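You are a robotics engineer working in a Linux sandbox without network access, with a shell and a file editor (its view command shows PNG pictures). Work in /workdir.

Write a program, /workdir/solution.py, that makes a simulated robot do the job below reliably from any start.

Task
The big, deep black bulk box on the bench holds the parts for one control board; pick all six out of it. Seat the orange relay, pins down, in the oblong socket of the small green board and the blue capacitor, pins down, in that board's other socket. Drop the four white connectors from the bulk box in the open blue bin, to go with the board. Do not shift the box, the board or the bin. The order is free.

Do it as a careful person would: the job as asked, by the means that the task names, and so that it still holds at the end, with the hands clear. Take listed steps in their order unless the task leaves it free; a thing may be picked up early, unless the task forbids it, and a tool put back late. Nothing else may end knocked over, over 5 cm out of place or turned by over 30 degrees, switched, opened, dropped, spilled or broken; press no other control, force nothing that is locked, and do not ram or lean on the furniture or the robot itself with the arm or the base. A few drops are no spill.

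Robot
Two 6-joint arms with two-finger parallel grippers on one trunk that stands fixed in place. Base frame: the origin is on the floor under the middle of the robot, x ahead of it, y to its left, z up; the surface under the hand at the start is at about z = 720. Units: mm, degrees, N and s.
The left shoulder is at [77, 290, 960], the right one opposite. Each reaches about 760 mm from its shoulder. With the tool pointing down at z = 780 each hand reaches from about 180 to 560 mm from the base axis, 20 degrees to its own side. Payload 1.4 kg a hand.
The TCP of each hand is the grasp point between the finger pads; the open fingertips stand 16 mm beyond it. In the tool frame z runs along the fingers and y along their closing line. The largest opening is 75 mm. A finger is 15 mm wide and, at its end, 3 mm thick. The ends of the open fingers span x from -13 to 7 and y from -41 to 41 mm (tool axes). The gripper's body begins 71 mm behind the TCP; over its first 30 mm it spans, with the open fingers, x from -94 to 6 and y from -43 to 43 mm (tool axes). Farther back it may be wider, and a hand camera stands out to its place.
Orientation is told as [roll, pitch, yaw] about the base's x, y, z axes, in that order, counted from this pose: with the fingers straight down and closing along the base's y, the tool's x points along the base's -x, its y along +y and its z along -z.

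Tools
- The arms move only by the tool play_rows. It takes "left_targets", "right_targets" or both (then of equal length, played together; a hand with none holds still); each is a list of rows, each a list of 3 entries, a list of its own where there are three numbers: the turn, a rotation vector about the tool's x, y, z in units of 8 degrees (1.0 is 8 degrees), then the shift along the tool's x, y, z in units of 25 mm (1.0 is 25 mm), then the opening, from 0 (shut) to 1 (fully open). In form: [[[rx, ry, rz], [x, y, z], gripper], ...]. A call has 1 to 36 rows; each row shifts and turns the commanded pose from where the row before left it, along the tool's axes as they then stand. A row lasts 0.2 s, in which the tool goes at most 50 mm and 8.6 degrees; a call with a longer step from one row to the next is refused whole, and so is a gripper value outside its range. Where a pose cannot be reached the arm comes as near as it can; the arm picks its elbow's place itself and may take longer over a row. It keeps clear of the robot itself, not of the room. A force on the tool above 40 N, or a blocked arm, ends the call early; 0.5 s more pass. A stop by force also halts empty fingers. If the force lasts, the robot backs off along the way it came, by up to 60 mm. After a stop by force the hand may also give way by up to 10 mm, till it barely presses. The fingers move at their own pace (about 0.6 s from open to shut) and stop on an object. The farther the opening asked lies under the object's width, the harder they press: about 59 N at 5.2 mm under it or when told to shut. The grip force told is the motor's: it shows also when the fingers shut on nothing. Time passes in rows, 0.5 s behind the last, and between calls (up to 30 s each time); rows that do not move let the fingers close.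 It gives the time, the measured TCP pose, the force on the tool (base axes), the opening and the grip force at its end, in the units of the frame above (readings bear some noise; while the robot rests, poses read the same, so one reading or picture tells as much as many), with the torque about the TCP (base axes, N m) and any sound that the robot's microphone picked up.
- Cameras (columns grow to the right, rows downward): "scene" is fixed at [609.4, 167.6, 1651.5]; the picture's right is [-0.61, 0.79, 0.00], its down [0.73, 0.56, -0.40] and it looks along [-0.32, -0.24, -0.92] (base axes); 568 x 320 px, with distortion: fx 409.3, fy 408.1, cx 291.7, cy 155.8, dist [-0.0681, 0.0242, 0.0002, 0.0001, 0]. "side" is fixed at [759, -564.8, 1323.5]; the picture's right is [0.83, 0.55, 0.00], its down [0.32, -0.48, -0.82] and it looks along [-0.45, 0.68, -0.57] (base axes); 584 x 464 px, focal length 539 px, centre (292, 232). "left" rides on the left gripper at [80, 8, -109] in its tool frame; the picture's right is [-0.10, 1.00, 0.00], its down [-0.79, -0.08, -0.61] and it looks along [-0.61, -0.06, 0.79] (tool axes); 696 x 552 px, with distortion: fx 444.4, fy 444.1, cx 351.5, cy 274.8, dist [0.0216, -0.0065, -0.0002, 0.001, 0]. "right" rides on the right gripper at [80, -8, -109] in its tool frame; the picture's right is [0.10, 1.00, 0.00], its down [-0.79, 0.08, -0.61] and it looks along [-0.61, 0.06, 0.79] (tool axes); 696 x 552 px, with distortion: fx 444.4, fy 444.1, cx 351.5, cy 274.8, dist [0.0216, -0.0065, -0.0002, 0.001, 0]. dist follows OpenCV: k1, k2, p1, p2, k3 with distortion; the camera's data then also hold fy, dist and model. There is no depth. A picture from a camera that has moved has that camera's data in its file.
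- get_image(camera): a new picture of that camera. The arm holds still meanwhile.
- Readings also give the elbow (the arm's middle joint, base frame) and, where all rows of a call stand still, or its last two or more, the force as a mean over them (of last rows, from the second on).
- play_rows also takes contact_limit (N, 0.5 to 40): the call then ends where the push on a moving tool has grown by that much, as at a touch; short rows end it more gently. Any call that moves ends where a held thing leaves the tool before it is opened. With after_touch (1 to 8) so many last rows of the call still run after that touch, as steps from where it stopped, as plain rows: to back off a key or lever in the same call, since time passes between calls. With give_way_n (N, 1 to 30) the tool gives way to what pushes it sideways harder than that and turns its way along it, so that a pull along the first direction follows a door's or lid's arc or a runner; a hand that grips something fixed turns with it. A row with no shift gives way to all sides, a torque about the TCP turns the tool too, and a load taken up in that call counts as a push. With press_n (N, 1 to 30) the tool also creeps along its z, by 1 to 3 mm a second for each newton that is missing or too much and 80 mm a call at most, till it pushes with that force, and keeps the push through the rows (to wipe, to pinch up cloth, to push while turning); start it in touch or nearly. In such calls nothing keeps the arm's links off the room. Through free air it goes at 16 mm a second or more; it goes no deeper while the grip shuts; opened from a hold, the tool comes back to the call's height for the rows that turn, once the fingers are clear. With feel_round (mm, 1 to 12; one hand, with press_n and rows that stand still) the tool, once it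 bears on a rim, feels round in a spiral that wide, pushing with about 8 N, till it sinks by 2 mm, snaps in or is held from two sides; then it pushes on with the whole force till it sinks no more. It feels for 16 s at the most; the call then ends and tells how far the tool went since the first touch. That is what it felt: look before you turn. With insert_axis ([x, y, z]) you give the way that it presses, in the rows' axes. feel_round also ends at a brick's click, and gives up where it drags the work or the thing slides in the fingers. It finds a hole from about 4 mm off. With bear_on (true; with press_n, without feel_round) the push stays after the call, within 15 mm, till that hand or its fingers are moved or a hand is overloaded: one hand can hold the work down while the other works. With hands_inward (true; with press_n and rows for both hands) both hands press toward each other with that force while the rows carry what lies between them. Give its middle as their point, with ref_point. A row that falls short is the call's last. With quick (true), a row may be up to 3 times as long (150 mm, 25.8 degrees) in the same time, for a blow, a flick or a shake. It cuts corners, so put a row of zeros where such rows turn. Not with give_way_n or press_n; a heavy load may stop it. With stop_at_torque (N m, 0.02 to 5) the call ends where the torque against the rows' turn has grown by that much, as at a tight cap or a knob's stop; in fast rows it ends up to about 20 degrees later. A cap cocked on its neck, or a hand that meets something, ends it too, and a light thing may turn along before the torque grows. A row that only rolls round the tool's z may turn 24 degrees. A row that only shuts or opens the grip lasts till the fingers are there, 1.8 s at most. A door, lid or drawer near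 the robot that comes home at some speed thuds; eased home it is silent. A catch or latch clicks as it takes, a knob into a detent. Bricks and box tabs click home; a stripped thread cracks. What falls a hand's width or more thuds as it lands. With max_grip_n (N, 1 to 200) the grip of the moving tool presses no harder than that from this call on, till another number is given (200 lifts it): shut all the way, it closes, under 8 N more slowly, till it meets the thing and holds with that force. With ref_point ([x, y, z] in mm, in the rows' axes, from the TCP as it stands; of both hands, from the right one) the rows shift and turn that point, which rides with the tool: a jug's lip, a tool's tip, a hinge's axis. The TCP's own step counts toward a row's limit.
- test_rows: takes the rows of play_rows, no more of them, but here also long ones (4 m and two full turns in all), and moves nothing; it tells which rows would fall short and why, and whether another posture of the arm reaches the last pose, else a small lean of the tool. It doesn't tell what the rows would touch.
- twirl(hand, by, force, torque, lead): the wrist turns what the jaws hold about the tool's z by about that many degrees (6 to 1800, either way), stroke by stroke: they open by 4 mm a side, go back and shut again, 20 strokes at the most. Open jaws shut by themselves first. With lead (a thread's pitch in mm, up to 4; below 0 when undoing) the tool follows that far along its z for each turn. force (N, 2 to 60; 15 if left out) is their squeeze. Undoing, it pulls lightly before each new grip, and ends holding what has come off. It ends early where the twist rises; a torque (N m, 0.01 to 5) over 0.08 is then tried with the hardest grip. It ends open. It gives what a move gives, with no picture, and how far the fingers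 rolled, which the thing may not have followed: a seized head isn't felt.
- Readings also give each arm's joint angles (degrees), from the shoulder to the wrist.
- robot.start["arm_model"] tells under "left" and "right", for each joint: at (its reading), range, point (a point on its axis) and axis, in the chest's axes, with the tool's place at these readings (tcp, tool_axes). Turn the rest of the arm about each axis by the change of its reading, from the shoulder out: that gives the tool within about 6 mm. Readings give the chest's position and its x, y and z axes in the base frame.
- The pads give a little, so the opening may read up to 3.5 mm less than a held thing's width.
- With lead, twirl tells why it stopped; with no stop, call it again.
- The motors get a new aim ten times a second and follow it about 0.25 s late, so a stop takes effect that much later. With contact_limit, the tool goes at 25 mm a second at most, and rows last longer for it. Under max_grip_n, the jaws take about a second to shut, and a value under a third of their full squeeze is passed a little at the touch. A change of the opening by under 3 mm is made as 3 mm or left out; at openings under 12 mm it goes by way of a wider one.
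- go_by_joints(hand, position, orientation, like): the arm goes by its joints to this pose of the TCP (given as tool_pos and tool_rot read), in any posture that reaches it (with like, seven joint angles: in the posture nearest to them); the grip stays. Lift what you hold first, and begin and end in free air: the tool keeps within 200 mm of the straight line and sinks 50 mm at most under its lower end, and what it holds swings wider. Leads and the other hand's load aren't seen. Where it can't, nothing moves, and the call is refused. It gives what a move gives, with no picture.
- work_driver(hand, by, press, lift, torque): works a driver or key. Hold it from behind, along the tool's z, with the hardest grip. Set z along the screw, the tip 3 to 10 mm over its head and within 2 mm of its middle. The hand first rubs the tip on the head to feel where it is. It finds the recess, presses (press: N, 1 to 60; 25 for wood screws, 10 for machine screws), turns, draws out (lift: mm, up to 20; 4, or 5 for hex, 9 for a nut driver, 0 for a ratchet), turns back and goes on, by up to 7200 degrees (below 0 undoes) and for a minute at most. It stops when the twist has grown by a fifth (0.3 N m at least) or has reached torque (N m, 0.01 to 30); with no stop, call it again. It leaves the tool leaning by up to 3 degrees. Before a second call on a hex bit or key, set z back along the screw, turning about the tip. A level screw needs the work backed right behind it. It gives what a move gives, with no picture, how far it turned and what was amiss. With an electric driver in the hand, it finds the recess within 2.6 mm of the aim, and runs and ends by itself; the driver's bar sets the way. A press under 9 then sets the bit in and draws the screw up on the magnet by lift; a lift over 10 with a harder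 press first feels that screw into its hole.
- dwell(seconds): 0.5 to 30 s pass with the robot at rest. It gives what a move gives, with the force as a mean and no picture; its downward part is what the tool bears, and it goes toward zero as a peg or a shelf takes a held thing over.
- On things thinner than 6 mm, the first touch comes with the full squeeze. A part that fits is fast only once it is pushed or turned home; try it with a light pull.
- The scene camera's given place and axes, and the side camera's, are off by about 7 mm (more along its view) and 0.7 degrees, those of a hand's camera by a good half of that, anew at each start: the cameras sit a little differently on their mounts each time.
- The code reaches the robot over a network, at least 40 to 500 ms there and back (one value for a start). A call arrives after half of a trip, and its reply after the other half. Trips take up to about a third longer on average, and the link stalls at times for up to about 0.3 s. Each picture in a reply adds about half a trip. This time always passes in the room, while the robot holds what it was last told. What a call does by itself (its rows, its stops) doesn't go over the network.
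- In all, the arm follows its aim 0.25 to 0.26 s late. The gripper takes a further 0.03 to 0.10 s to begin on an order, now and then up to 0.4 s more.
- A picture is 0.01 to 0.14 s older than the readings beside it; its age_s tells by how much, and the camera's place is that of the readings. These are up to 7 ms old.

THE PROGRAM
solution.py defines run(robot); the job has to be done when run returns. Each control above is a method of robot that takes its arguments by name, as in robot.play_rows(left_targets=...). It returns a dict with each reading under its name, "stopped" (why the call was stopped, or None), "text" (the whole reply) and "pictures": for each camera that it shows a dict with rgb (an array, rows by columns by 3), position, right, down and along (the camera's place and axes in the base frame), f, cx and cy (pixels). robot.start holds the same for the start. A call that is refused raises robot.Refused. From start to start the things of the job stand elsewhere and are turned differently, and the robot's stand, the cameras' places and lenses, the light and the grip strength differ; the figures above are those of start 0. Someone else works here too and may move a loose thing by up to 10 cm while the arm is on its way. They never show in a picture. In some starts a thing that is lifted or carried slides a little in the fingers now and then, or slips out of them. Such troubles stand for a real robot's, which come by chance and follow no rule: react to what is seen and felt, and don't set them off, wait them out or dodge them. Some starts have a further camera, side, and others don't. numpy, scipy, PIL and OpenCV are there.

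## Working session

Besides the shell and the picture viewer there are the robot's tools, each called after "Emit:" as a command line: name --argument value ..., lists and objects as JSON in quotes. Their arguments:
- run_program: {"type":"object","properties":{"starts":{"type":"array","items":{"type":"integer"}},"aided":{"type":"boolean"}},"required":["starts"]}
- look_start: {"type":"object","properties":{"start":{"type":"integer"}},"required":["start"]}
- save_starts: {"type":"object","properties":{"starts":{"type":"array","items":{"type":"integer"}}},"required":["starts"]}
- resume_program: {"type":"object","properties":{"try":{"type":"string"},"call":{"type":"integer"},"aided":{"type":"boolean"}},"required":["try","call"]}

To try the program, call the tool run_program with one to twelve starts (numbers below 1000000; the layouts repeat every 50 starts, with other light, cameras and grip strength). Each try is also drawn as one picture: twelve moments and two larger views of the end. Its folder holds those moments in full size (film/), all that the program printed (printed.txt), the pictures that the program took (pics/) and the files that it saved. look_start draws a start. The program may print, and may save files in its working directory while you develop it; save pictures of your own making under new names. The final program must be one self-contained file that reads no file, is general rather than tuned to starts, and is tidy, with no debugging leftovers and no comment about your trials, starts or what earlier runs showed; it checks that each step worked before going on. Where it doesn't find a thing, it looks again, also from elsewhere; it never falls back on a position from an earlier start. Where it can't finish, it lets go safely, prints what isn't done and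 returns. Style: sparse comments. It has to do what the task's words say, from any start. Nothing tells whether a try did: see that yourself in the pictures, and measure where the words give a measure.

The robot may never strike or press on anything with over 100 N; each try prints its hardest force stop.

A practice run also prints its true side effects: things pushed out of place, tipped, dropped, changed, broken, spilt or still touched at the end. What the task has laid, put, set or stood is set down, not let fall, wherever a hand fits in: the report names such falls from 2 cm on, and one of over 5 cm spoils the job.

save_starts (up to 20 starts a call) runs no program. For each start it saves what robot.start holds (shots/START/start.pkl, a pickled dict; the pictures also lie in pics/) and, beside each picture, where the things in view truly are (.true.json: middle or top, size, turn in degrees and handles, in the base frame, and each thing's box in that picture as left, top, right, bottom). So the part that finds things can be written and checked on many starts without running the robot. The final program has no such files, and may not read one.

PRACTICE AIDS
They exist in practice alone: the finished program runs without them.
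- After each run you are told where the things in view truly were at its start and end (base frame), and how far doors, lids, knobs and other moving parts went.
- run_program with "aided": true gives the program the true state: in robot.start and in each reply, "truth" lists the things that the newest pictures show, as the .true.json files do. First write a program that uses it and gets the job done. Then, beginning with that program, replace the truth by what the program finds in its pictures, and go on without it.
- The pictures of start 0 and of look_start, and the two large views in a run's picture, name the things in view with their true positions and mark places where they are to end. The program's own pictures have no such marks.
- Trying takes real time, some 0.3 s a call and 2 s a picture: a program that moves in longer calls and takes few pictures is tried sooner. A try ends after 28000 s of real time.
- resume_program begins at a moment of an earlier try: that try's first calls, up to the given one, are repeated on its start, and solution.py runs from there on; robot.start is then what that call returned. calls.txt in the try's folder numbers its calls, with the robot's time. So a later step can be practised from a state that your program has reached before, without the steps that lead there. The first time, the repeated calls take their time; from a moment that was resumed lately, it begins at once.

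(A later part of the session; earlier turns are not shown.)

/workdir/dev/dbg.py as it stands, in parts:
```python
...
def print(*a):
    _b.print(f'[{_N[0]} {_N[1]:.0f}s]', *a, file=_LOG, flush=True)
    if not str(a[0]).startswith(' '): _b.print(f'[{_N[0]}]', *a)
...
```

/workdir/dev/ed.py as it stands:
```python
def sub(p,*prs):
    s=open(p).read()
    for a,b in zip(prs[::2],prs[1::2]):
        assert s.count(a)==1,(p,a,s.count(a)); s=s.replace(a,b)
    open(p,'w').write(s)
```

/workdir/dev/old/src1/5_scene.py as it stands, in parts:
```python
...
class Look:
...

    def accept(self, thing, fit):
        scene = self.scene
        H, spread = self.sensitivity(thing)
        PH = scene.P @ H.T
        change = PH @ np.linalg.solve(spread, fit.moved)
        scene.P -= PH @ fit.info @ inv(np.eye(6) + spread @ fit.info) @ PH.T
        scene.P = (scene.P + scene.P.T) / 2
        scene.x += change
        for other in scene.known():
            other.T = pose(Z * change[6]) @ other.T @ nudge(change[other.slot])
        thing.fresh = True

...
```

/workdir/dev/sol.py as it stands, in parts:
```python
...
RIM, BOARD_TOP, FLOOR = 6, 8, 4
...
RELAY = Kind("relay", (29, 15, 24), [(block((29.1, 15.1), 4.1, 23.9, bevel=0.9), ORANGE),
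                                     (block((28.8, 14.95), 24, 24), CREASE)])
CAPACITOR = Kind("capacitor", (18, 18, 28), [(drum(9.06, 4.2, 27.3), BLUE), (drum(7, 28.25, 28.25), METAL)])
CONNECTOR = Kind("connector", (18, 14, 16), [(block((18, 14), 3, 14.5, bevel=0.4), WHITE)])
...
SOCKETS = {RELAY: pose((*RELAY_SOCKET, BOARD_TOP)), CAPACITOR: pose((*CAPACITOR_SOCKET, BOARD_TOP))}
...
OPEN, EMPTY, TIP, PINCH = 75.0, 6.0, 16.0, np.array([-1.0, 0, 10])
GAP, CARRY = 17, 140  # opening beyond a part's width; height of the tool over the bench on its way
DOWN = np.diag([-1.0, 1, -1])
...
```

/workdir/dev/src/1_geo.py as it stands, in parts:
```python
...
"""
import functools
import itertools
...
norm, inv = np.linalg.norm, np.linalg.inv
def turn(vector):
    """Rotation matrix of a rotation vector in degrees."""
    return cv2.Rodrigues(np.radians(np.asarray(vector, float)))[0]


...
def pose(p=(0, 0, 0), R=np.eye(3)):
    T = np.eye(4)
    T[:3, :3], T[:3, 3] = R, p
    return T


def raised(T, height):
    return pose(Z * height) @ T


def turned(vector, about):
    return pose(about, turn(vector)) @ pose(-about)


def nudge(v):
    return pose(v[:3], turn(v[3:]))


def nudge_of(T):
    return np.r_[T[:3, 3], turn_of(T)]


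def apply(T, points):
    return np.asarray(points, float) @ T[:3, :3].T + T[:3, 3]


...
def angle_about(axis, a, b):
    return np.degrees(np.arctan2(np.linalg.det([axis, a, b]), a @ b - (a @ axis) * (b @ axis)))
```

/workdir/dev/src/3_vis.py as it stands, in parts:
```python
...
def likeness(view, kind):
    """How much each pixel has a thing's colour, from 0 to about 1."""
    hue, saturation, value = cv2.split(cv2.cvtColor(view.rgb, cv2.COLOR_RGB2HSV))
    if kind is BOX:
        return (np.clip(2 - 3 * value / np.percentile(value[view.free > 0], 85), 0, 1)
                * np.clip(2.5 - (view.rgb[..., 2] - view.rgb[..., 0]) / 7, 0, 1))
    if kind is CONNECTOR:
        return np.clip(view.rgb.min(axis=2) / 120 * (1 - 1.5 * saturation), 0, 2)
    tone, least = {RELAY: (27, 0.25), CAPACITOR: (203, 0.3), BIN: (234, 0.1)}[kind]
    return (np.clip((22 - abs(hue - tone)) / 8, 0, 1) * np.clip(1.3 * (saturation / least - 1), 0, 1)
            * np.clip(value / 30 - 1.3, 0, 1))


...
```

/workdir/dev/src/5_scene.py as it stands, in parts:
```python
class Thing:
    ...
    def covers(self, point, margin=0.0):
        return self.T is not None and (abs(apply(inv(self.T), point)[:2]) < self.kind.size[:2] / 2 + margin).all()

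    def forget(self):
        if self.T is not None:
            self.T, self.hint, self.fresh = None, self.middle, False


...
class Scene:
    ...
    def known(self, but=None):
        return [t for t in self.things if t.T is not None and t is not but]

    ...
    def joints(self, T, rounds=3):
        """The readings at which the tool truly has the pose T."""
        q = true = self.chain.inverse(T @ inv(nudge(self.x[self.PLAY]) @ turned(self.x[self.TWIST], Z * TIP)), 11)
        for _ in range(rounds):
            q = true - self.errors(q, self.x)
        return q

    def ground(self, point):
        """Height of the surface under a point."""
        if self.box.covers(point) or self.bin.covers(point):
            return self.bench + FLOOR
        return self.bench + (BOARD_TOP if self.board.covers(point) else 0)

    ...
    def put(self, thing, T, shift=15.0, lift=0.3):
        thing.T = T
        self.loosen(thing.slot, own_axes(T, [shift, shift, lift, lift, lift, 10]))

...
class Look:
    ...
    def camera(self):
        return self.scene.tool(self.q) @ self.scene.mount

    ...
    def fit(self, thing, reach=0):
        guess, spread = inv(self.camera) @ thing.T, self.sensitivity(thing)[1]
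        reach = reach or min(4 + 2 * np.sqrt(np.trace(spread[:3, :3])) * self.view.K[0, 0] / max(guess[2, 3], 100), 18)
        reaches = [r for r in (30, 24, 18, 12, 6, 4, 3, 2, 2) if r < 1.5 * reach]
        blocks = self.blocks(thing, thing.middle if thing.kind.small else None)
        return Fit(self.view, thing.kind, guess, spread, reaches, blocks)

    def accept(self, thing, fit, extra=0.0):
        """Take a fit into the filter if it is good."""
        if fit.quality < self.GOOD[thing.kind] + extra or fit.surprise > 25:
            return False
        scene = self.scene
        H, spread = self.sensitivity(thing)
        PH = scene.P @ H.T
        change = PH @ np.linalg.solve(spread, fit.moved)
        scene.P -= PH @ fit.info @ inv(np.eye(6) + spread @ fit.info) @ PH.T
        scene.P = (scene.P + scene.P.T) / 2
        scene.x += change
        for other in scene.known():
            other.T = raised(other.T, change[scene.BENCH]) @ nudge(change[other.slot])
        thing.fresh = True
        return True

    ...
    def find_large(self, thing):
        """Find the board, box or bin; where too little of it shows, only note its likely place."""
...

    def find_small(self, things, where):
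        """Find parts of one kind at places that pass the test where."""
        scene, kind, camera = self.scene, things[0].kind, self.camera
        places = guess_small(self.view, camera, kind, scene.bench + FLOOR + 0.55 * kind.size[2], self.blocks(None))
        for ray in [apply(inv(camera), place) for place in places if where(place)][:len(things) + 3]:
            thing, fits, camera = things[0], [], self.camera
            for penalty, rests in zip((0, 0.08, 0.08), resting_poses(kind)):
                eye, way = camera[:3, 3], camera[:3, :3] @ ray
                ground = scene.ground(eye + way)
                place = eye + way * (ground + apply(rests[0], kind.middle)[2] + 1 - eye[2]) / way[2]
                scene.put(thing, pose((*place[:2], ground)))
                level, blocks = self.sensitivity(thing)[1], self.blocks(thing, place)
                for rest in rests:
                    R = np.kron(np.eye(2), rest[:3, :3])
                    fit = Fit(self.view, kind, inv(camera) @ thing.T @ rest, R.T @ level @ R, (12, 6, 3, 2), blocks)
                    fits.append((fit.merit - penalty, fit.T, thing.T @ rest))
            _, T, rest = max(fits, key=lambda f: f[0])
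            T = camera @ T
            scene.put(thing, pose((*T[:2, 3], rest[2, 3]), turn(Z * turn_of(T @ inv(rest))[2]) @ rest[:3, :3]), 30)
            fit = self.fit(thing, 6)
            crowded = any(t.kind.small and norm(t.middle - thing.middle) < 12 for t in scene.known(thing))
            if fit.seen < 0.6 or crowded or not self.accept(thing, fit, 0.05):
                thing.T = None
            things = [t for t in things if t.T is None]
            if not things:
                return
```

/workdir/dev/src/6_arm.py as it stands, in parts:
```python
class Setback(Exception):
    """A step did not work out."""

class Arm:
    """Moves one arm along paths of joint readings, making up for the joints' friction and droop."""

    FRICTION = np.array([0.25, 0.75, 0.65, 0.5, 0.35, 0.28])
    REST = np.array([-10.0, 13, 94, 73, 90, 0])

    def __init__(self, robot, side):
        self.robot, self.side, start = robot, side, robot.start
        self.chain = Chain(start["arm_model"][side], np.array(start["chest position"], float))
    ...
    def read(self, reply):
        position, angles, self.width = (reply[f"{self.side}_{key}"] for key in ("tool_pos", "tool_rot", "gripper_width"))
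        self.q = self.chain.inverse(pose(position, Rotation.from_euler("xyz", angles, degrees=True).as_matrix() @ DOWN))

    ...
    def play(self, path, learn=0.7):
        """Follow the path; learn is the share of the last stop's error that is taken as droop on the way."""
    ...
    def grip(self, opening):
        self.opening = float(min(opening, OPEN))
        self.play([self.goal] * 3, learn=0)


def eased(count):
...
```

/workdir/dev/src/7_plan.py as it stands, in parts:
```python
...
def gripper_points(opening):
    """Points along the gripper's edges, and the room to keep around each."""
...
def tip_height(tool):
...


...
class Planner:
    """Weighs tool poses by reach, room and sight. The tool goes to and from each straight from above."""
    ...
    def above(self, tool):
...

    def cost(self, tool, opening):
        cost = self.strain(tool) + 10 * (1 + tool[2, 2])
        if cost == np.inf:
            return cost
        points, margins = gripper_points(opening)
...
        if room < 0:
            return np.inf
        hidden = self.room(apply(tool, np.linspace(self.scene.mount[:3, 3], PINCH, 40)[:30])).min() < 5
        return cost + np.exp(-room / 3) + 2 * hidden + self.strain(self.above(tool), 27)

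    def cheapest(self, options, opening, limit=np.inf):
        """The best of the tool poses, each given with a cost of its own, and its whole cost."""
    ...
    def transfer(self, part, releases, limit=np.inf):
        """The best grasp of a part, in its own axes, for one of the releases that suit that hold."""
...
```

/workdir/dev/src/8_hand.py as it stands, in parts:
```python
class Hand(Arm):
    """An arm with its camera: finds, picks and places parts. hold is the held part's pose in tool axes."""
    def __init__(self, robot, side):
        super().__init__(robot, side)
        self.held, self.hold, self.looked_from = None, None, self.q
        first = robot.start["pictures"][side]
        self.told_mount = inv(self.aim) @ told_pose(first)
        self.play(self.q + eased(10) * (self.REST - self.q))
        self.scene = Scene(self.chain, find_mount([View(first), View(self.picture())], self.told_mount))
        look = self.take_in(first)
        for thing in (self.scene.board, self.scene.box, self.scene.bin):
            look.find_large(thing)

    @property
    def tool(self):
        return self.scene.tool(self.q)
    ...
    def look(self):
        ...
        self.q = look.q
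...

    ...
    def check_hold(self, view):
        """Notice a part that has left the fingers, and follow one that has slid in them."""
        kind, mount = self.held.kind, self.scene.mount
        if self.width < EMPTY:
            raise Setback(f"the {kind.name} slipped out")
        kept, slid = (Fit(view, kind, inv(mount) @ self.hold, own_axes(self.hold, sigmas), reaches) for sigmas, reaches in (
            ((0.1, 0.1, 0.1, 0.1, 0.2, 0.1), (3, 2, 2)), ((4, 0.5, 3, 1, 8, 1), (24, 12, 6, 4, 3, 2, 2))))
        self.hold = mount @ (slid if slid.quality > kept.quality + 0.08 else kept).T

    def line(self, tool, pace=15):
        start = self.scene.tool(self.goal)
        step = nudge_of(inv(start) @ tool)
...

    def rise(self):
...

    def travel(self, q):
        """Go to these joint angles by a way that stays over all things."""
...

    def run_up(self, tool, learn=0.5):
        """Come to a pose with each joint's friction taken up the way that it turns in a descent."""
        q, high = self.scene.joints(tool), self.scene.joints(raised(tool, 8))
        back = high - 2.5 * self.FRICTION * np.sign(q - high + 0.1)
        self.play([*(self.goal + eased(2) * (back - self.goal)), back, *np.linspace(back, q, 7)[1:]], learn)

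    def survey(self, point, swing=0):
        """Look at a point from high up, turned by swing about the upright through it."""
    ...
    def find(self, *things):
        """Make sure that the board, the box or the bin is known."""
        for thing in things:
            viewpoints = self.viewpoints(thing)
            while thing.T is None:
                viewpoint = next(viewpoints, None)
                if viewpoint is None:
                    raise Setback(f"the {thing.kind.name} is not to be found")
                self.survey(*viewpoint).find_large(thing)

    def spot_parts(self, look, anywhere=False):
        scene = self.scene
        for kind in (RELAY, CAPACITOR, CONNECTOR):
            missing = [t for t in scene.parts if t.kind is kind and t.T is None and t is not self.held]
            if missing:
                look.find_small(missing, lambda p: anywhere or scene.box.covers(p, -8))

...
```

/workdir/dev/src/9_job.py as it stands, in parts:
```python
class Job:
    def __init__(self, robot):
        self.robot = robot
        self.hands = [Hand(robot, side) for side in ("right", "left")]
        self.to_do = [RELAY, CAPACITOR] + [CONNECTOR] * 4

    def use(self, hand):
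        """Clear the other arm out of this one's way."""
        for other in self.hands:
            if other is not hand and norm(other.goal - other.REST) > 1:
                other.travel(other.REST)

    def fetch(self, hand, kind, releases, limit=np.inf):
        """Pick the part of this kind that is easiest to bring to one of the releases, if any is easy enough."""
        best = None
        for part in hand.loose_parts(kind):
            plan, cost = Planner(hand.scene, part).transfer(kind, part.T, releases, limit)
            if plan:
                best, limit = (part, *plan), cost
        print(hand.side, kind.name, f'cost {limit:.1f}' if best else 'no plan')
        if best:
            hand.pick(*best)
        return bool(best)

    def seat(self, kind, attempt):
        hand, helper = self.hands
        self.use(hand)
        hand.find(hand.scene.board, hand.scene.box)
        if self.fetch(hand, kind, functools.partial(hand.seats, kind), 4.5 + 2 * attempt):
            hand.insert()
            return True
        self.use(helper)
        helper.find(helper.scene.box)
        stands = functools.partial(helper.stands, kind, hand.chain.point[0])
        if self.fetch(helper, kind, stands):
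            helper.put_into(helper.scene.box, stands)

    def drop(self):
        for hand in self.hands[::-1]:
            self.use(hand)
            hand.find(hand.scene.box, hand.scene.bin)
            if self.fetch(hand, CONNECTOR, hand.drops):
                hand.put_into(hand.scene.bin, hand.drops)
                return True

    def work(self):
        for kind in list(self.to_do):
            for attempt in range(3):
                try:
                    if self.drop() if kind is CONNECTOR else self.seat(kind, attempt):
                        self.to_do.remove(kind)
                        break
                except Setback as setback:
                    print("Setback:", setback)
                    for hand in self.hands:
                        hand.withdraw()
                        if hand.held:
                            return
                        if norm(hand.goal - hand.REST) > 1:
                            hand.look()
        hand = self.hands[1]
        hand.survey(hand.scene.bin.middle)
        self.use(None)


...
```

View /tmp/a.png

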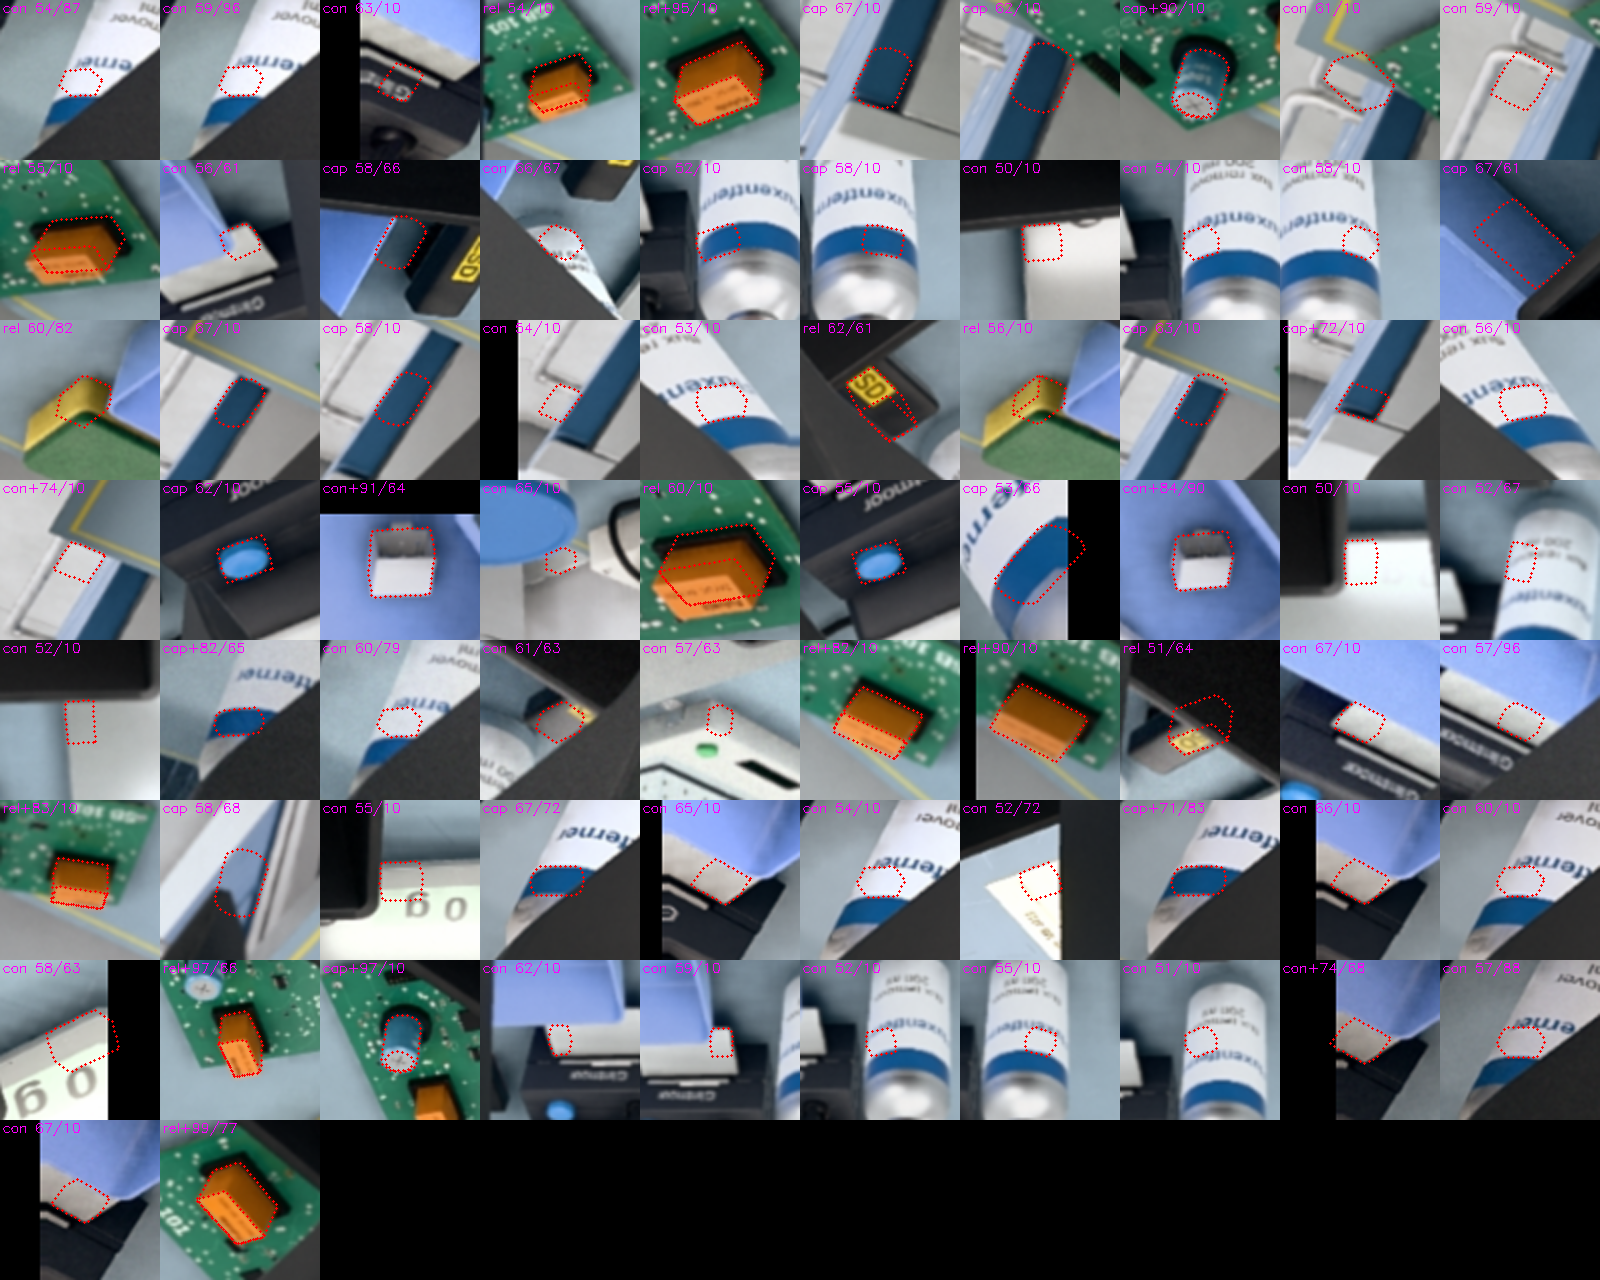

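```bash
cd /workdir/dev; python3 - <<'E'
from ed import sub
sub('src/5_scene.py','''    def find_small(self, things, where):
        """Find parts of one kind at places that pass the test where."""''','''    def find_small(self, things, anywhere):
        """Find parts of one kind in the box, or anywhere near the camera, where they have to match more clearly."""''',
'''        for ray in [apply(inv(camera), place) for place in places if where(place)][:len(things) + 3]:
''','''        places = [p for p in places if scene.box.covers(p, -8) or anywhere and norm(p - camera[:3, 3]) < 430]
        for ray in [apply(inv(camera), place) for place in places[:len(things) + 3 + 5 * anywhere]]:
''','''            if fit.seen < 0.6 or crowded or not self.accept(thing, fit, 0.05):
''','''            seen, quality = (0.6, 0.72) if scene.box.covers(thing.middle) else (0.85, 0.8)
            if fit.seen < seen or fit.quality < quality or crowded or not self.accept(thing, fit):
''','def accept(self, thing, fit, extra=0.0):','def accept(self, thing, fit):',' + extra or fit.surprise > 25',' or fit.surprise > 30')
s=open('src/8_hand.py').read()
s=s[:s.index('    def spot_parts')]+'''    def spot_parts(self, look, wanted=None):
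        """Find the missing parts in the box, and those of the wanted kind wherever they lie."""
        for kind in (RELAY, CAPACITOR, CONNECTOR):
            missing = [t for t in self.scene.parts if t.kind is kind and t.T is None and t is not self.held]
            if missing:
                look.find_small(missing, kind is wanted)

    def loose_parts(self, kind):
        """The known parts of a kind, but for connectors in the bin; looks for them if there are none."""
        parts = [t for t in self.scene.parts if t.kind is kind]
        viewpoints = self.viewpoints(max(parts, key=lambda t: t.hint is not None))
        while True:
            loose = [t for t in parts if t.T is not None and not (kind is CONNECTOR and self.scene.bin.covers(t.middle))]
            if loose:
                return loose
            viewpoint = next(viewpoints, None)
            if viewpoint is None:
                raise Missing(f"no {kind.name} is to be found")
            self.spot_parts(self.survey(*viewpoint), kind)

    def pick(self, part, grasp, width):
        planned, sightings = part.T, 0
        part.misses.append(planned @ grasp)

        def target(height):
            nonlocal sightings
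            self.spot_parts(self.look())
            if part.T is None or norm(nudge_of(inv(planned) @ part.T)) > 25:
                raise Setback(f"the {part.kind.name} is not where it was")
            if Planner(self.scene, part, 0.3).spare_room(part.T @ grasp, width + GAP) < 0:
                raise Setback(f"there is no room by the {part.kind.name}")
            sightings += part.fresh
            return raised(part.T @ grasp, height)

        self.travel(self.scene.joints(Planner(self.scene).above(planned @ grasp)))
        self.opening = 50
        self.line(target(55))
        self.opening = width + GAP
        self.line(target(22))
        for attempt in range(4):
            hover = target(22)
            if attempt or norm((hover - self.tool)[:2, 3]) > 1.5:
                self.run_up(hover)
            if sightings < 2:
                raise Setback(f"the {part.kind.name} is hidden")
            self.line(part.T @ grasp, 6)
            miss = apply(self.tool, PINCH) - apply(target(0), PINCH)
            if norm(miss[:2]) < 3 and abs(miss[2]) < 3:
                return self.close_on(part, width)
            self.line(raised(part.T @ grasp, 22))
        raise Setback(f"the fingers miss the {part.kind.name}")

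    def close_on(self, part, width):
        """Shut the fingers, which draw the part to their middle and square to their pads."""
        hold = inv(self.tool) @ part.T
        self.grip(0)
        if not -5 < self.width - width < 2:
            raise Setback(f"the fingers do not hold the {part.kind.name}")
        across = hold[1, :3] * (1, 1, 0) if part.kind is CAPACITOR else hold[1, :3].round()
        hold = turned(np.degrees(np.cross(hold[:3, :3] @ across, Y)), PINCH) @ hold
        self.held, self.hold = part, pose(-Y * apply(hold, part.kind.middle)) @ hold
        part.T, part.hint, part.misses = None, None, []
        self.line(raised(self.scene.tool(self.goal), 15), 6)
        self.look()

    def let_go(self):
        part, self.held = self.held, None
        T = self.tool @ self.hold
        self.scene.put(part, raised(T, self.scene.ground(T[:3, 3]) - apply(T, part.kind.corners)[:, 2].min()), 2, 1)
        self.grip(self.width + GAP + 2)
        self.line(raised(self.scene.tool(self.goal), 30), 8, 0)
        self.look()

    def seats(self, kind, hold):
        socket = self.scene.board.T @ SOCKETS[kind]
        return [(0, socket @ pose(R=turn(Z * yaw)) @ inv(hold)) for yaw in range(0, 360, 180 if kind is RELAY else 20)]

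    def seated(self, kind):
        """Whether the part is seen to stand upright in its socket."""
        part = self.loose_parts(kind)[0]
        self.find(self.scene.board)
        if part.T is None:
            return False
        T = inv(self.scene.board.T @ SOCKETS[kind]) @ part.T
        aligned = kind is CAPACITOR or abs(T[1, 0]) < 0.15
        return aligned and T[2, 2] > 0.99 and norm(apply(T, kind.middle) - kind.middle) < 2.8

    def carry_over(self, thing, releases):
        """Bring the held part over its best release at a thing; gives its pose there in the thing's axes."""
        for care in (1, 1, 0.7, 0.4):
            self.find(thing)
            planner, planned = Planner(self.scene, care=care), thing.T
            tool = planner.cheapest(releases(self.hold), round(self.width) + GAP)[0]
            if tool is not None:
                self.travel(self.scene.joints(planner.above(tool)))
                self.look()
                if thing.T is not None and norm(nudge_of(inv(planned) @ thing.T)) < 10:
                    return inv(planned) @ tool @ self.hold
        raise Setback(f"there is no way to the {thing.kind.name}")

    def insert(self):
        part, board = self.held, self.scene.board
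        seat = self.carry_over(board, functools.partial(self.seats, part.kind))

        def target(height):
            return raised(board.T @ seat @ inv(self.hold), height)

        def misfit():
            self.look()
            if not board.fresh:
                raise Setback("the board is not where it was")
            error = nudge_of(inv(board.T @ seat) @ self.tool @ self.hold)
            print('   misfit', error)
            return error

        self.line(target(45))
        for _ in range(6):
            misfit()
            self.line(target(RIM + 12))
            misfit()
            for attempt in range(10):
                self.run_up(target(RIM + 2.5), 0.7 if attempt == 1 else 0.35)
                if norm((self.tool - target(0))[:2, 3]) < 0.8 and norm(misfit()[:2]) < 0.5 + 0.04 * attempt:
                    break
            self.line(target(-2), 3)
            if misfit()[2] < 2:
                return self.let_go()
            self.line(target(RIM + 25), 6, 0)
        raise Setback(f"the {part.kind.name} does not enter its socket")

    def drops(self, taken, hold):
        """Tool poses that hold a connector just over the bin's floor, away from the spots that are taken."""
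        scene, base = self.scene, self.chain.point[0]
        spots = apply(scene.bin.T, [(x, y, FLOOR) for x in range(-68, 69, 17) for y in range(-38, 39, 19)])
        spots = [p for p in spots if all(norm((spot - p)[:2]) > 28 for spot in taken)]
        for spot in sorted(spots, key=lambda p: norm(p - base))[:20:2]:
            heading = turn(Z * angle_about(Z, X, spot - base))
            for lean, spin in itertools.product((0, 12, 24, 36, 48), (0, -45, 45, -90, 90)):
                tool = pose(spot, heading @ turn(-Y * lean) @ turn(Z * spin) @ DOWN) @ pose(-apply(hold, CONNECTOR.middle))
                lowest = min(tip_height(tool), apply(tool @ hold, CONNECTOR.corners)[:, 2].min())
                for fall in (4, 14, 30):
                    yield fall / 6, raised(tool, spot[2] + fall - lowest)

    def stands(self, kind, near, hold):
        """Tool poses that stand a part on a free spot of the box's floor, the nearer to a point the better."""
        scene = self.scene
        for spot in apply(scene.box.T, [(x, y, FLOOR) for x in range(-50, 51, 25) for y in range(-69, 70, 23)]):
            if all(norm((t.middle - spot)[:2]) > 36 for t in scene.known() if t.kind.small and t.kind is not kind):
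                for yaw in range(0, 360, 30):
                    yield max(norm((spot - near)[:2]) - 430, 0) / 20, pose(spot, turn(Z * yaw)) @ inv(hold)

    def put_into(self, container, releases):
        """Lower the held part into the box or the bin and let it go; gives the spot."""
        place = self.carry_over(container, releases)
        place = container.T @ place
        for height in (25, 0):
            self.line(raised(place @ inv(self.hold), height), 8)
            self.look()
        if norm((self.tool @ self.hold - place)[:3, 3]) > 15:
            raise Setback(f"the hand does not get down into the {container.kind.name}")
        self.let_go()
        return place[:3, 3]

    def withdraw(self):
        """After a setback: open the fingers unless they hold a part, and rise."""
        for _ in range(3):
            if self.held and self.width < EMPTY:
                self.held.hint, self.held = np.append(self.tool[:2, 3], self.scene.bench), None
            with contextlib.suppress(Setback):
                if not self.held and self.opening < 25:
                    self.grip(max(self.width + 10, 25))
                self.rise()
                return self.look()


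'''
open('src/8_hand.py','w').write(s)
sub('src/8_hand.py','''            look.find_large(thing)

''','''            look.find_large(thing)
        self.scene.bin.forget()

''','''        kept, slid = (''','''        if kind is CONNECTOR:
            return
        kept, slid = (''','''        self.hold = mount @ (slid if slid.quality > kept.quality + 0.08 else kept).T
''','''        best = slid if slid.quality > kept.quality + 0.08 else kept
        if best.quality > 0.7:
            self.hold = mount @ best.T
''','def line(self, tool, pace=15):','def line(self, tool, pace=15, learn=0.7):',
'''        self.play([self.scene.joints(start @ nudge(s)) for s in step * eased(4 + max(norm(step[:3]) / pace, norm(step[3:]) / 3))])''',
'''        count = 4 + max(norm(step[:3]) / pace, norm(step[3:]) / 3)
        self.play([self.scene.joints(start @ nudge(s)) for s in step * eased(count)], learn)''',
'high - 2.5 * self.FRICTION','high - 1.5 * self.FRICTION','np.linspace(back, q, 7)','np.linspace(back, q, 5)')
sub('src/1_geo.py','import functools','import contextlib\nimport functools')
sub('src/6_arm.py','''class Arm:''','''class Missing(Setback):
    """A search from all viewpoints was in vain."""


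class Arm:''')
sub('src/8_hand.py','raise Setback(f"the {thing.kind.name} is not to be found")','raise Missing(f"the {thing.kind.name} is not to be found")')
sub('src/7_plan.py','''    def cost(self, tool, opening):''','''    def spare_room(self, tool, opening):
        points, margins = gripper_points(opening)
        return (self.room(apply(tool, points)) - self.care * margins).min()

    def cost(self, tool, opening):''','''        points, margins = gripper_points(opening)
        room = (self.room(apply(tool, points)) - self.care * margins).min()
''','''        room = self.spare_room(tool, opening)
''')
open('src/9_job.py','w').write('''class Job:
    def __init__(self, robot):
        self.hands = self.right, self.left = Hand(robot, "right"), Hand(robot, "left")
        self.active, self.seated, self.binned = self.right, set(), []
        self.turns = [(self.right, 5), (self.left, np.inf), (self.right, np.inf)]

    def use(self, hand):
        """Give the bench over to this hand, which then looks at what the other has changed."""
        if hand is not self.active:
            self.active.travel(Arm.REST)
            self.active = hand
            for part in hand.scene.parts:
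                if part.kind not in self.seated:
                    part.T = None
        hand.find(hand.scene.box)

    def fetch(self, kind, releases, care, limit=np.inf):
        """Pick the part of this kind that is easiest to bring to one of the releases, if any is easy enough."""
        hand, best = self.active, None
        for part in hand.loose_parts(kind):
            plan, cost = Planner(hand.scene, part, care).transfer(part, releases, limit)
            if plan:
                best, limit = (part, *plan), cost
        print(hand.side, kind.name, f'cost {limit:.1f}' if best else 'no plan')
        if best:
            hand.pick(*best)
        return bool(best)

    def stands(self, kind):
        return functools.partial(self.active.stands, kind, self.right.chain.point[0])

    def seat(self, kind, care):
        """Seat a part with the right hand, or else stand it where that hand gets at it better."""
        hand = self.right
        self.use(hand)
        if not hand.held and hand.seated(kind):
            return self.seated.add(kind)
        if hand.held or self.fetch(kind, functools.partial(hand.seats, kind), care, 4.5 / care ** 2):
            return hand.insert()
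        for hand in (self.left, self.right):
            self.use(hand)
            if self.fetch(kind, self.stands(kind), care):
                return hand.put_into(hand.scene.box, self.stands(kind))
        raise Setback(f"no hand gets at the {kind.name}")

    def drop(self, care):
        """Bring one connector to the bin."""
        for _ in self.turns:
            hand, limit = self.turns[0]
            self.use(hand)
            hand.find(hand.scene.bin)
            drops = functools.partial(hand.drops, self.binned)
            if hand.held or self.fetch(CONNECTOR, drops, care, limit):
                return self.binned.append(hand.put_into(hand.scene.bin, drops))
            self.turns = self.turns[1:] + self.turns[:1]
        raise Setback("no hand gets at a connector")

    def put_back(self):
        hand = self.active
        for _ in range(2):
            with contextlib.suppress(Setback):
                if hand.held:
                    hand.put_into(hand.scene.box, self.stands(hand.held.kind))
                return
            hand.withdraw()

    def to_do(self, kind):
        return 4 - len(self.binned) if kind is CONNECTOR else int(kind not in self.seated)

    def work_on(self, kind):
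        attempts = 0
        while self.to_do(kind) and attempts < 7:
            before, care = self.to_do(kind), 0.87 ** attempts
            try:
                self.drop(care) if kind is CONNECTOR else self.seat(kind, care)
            except Setback as setback:
                print("Setback:", setback)
                self.active.withdraw()
                if attempts % 2 or self.active is self.left and kind is not CONNECTOR:
                    self.put_back()
                attempts += 3 * isinstance(setback, Missing)
            attempts = attempts + 1 if self.to_do(kind) == before else 0
        self.put_back()

    def work(self):
        for kind in (RELAY, CAPACITOR, CONNECTOR) * 2:
            if not self.active.held:
                self.work_on(kind)
        self.active.survey(self.active.scene.bin.middle)
        self.active.travel(Arm.REST)
        print("left to do", [self.to_do(kind) for kind in (RELAY, CAPACITOR, CONNECTOR)])


def run(robot):
    Job(robot).work()
''')
E
bash build.sh dbg.py; python3 -c "import sol"
```

```text
(no output)
```

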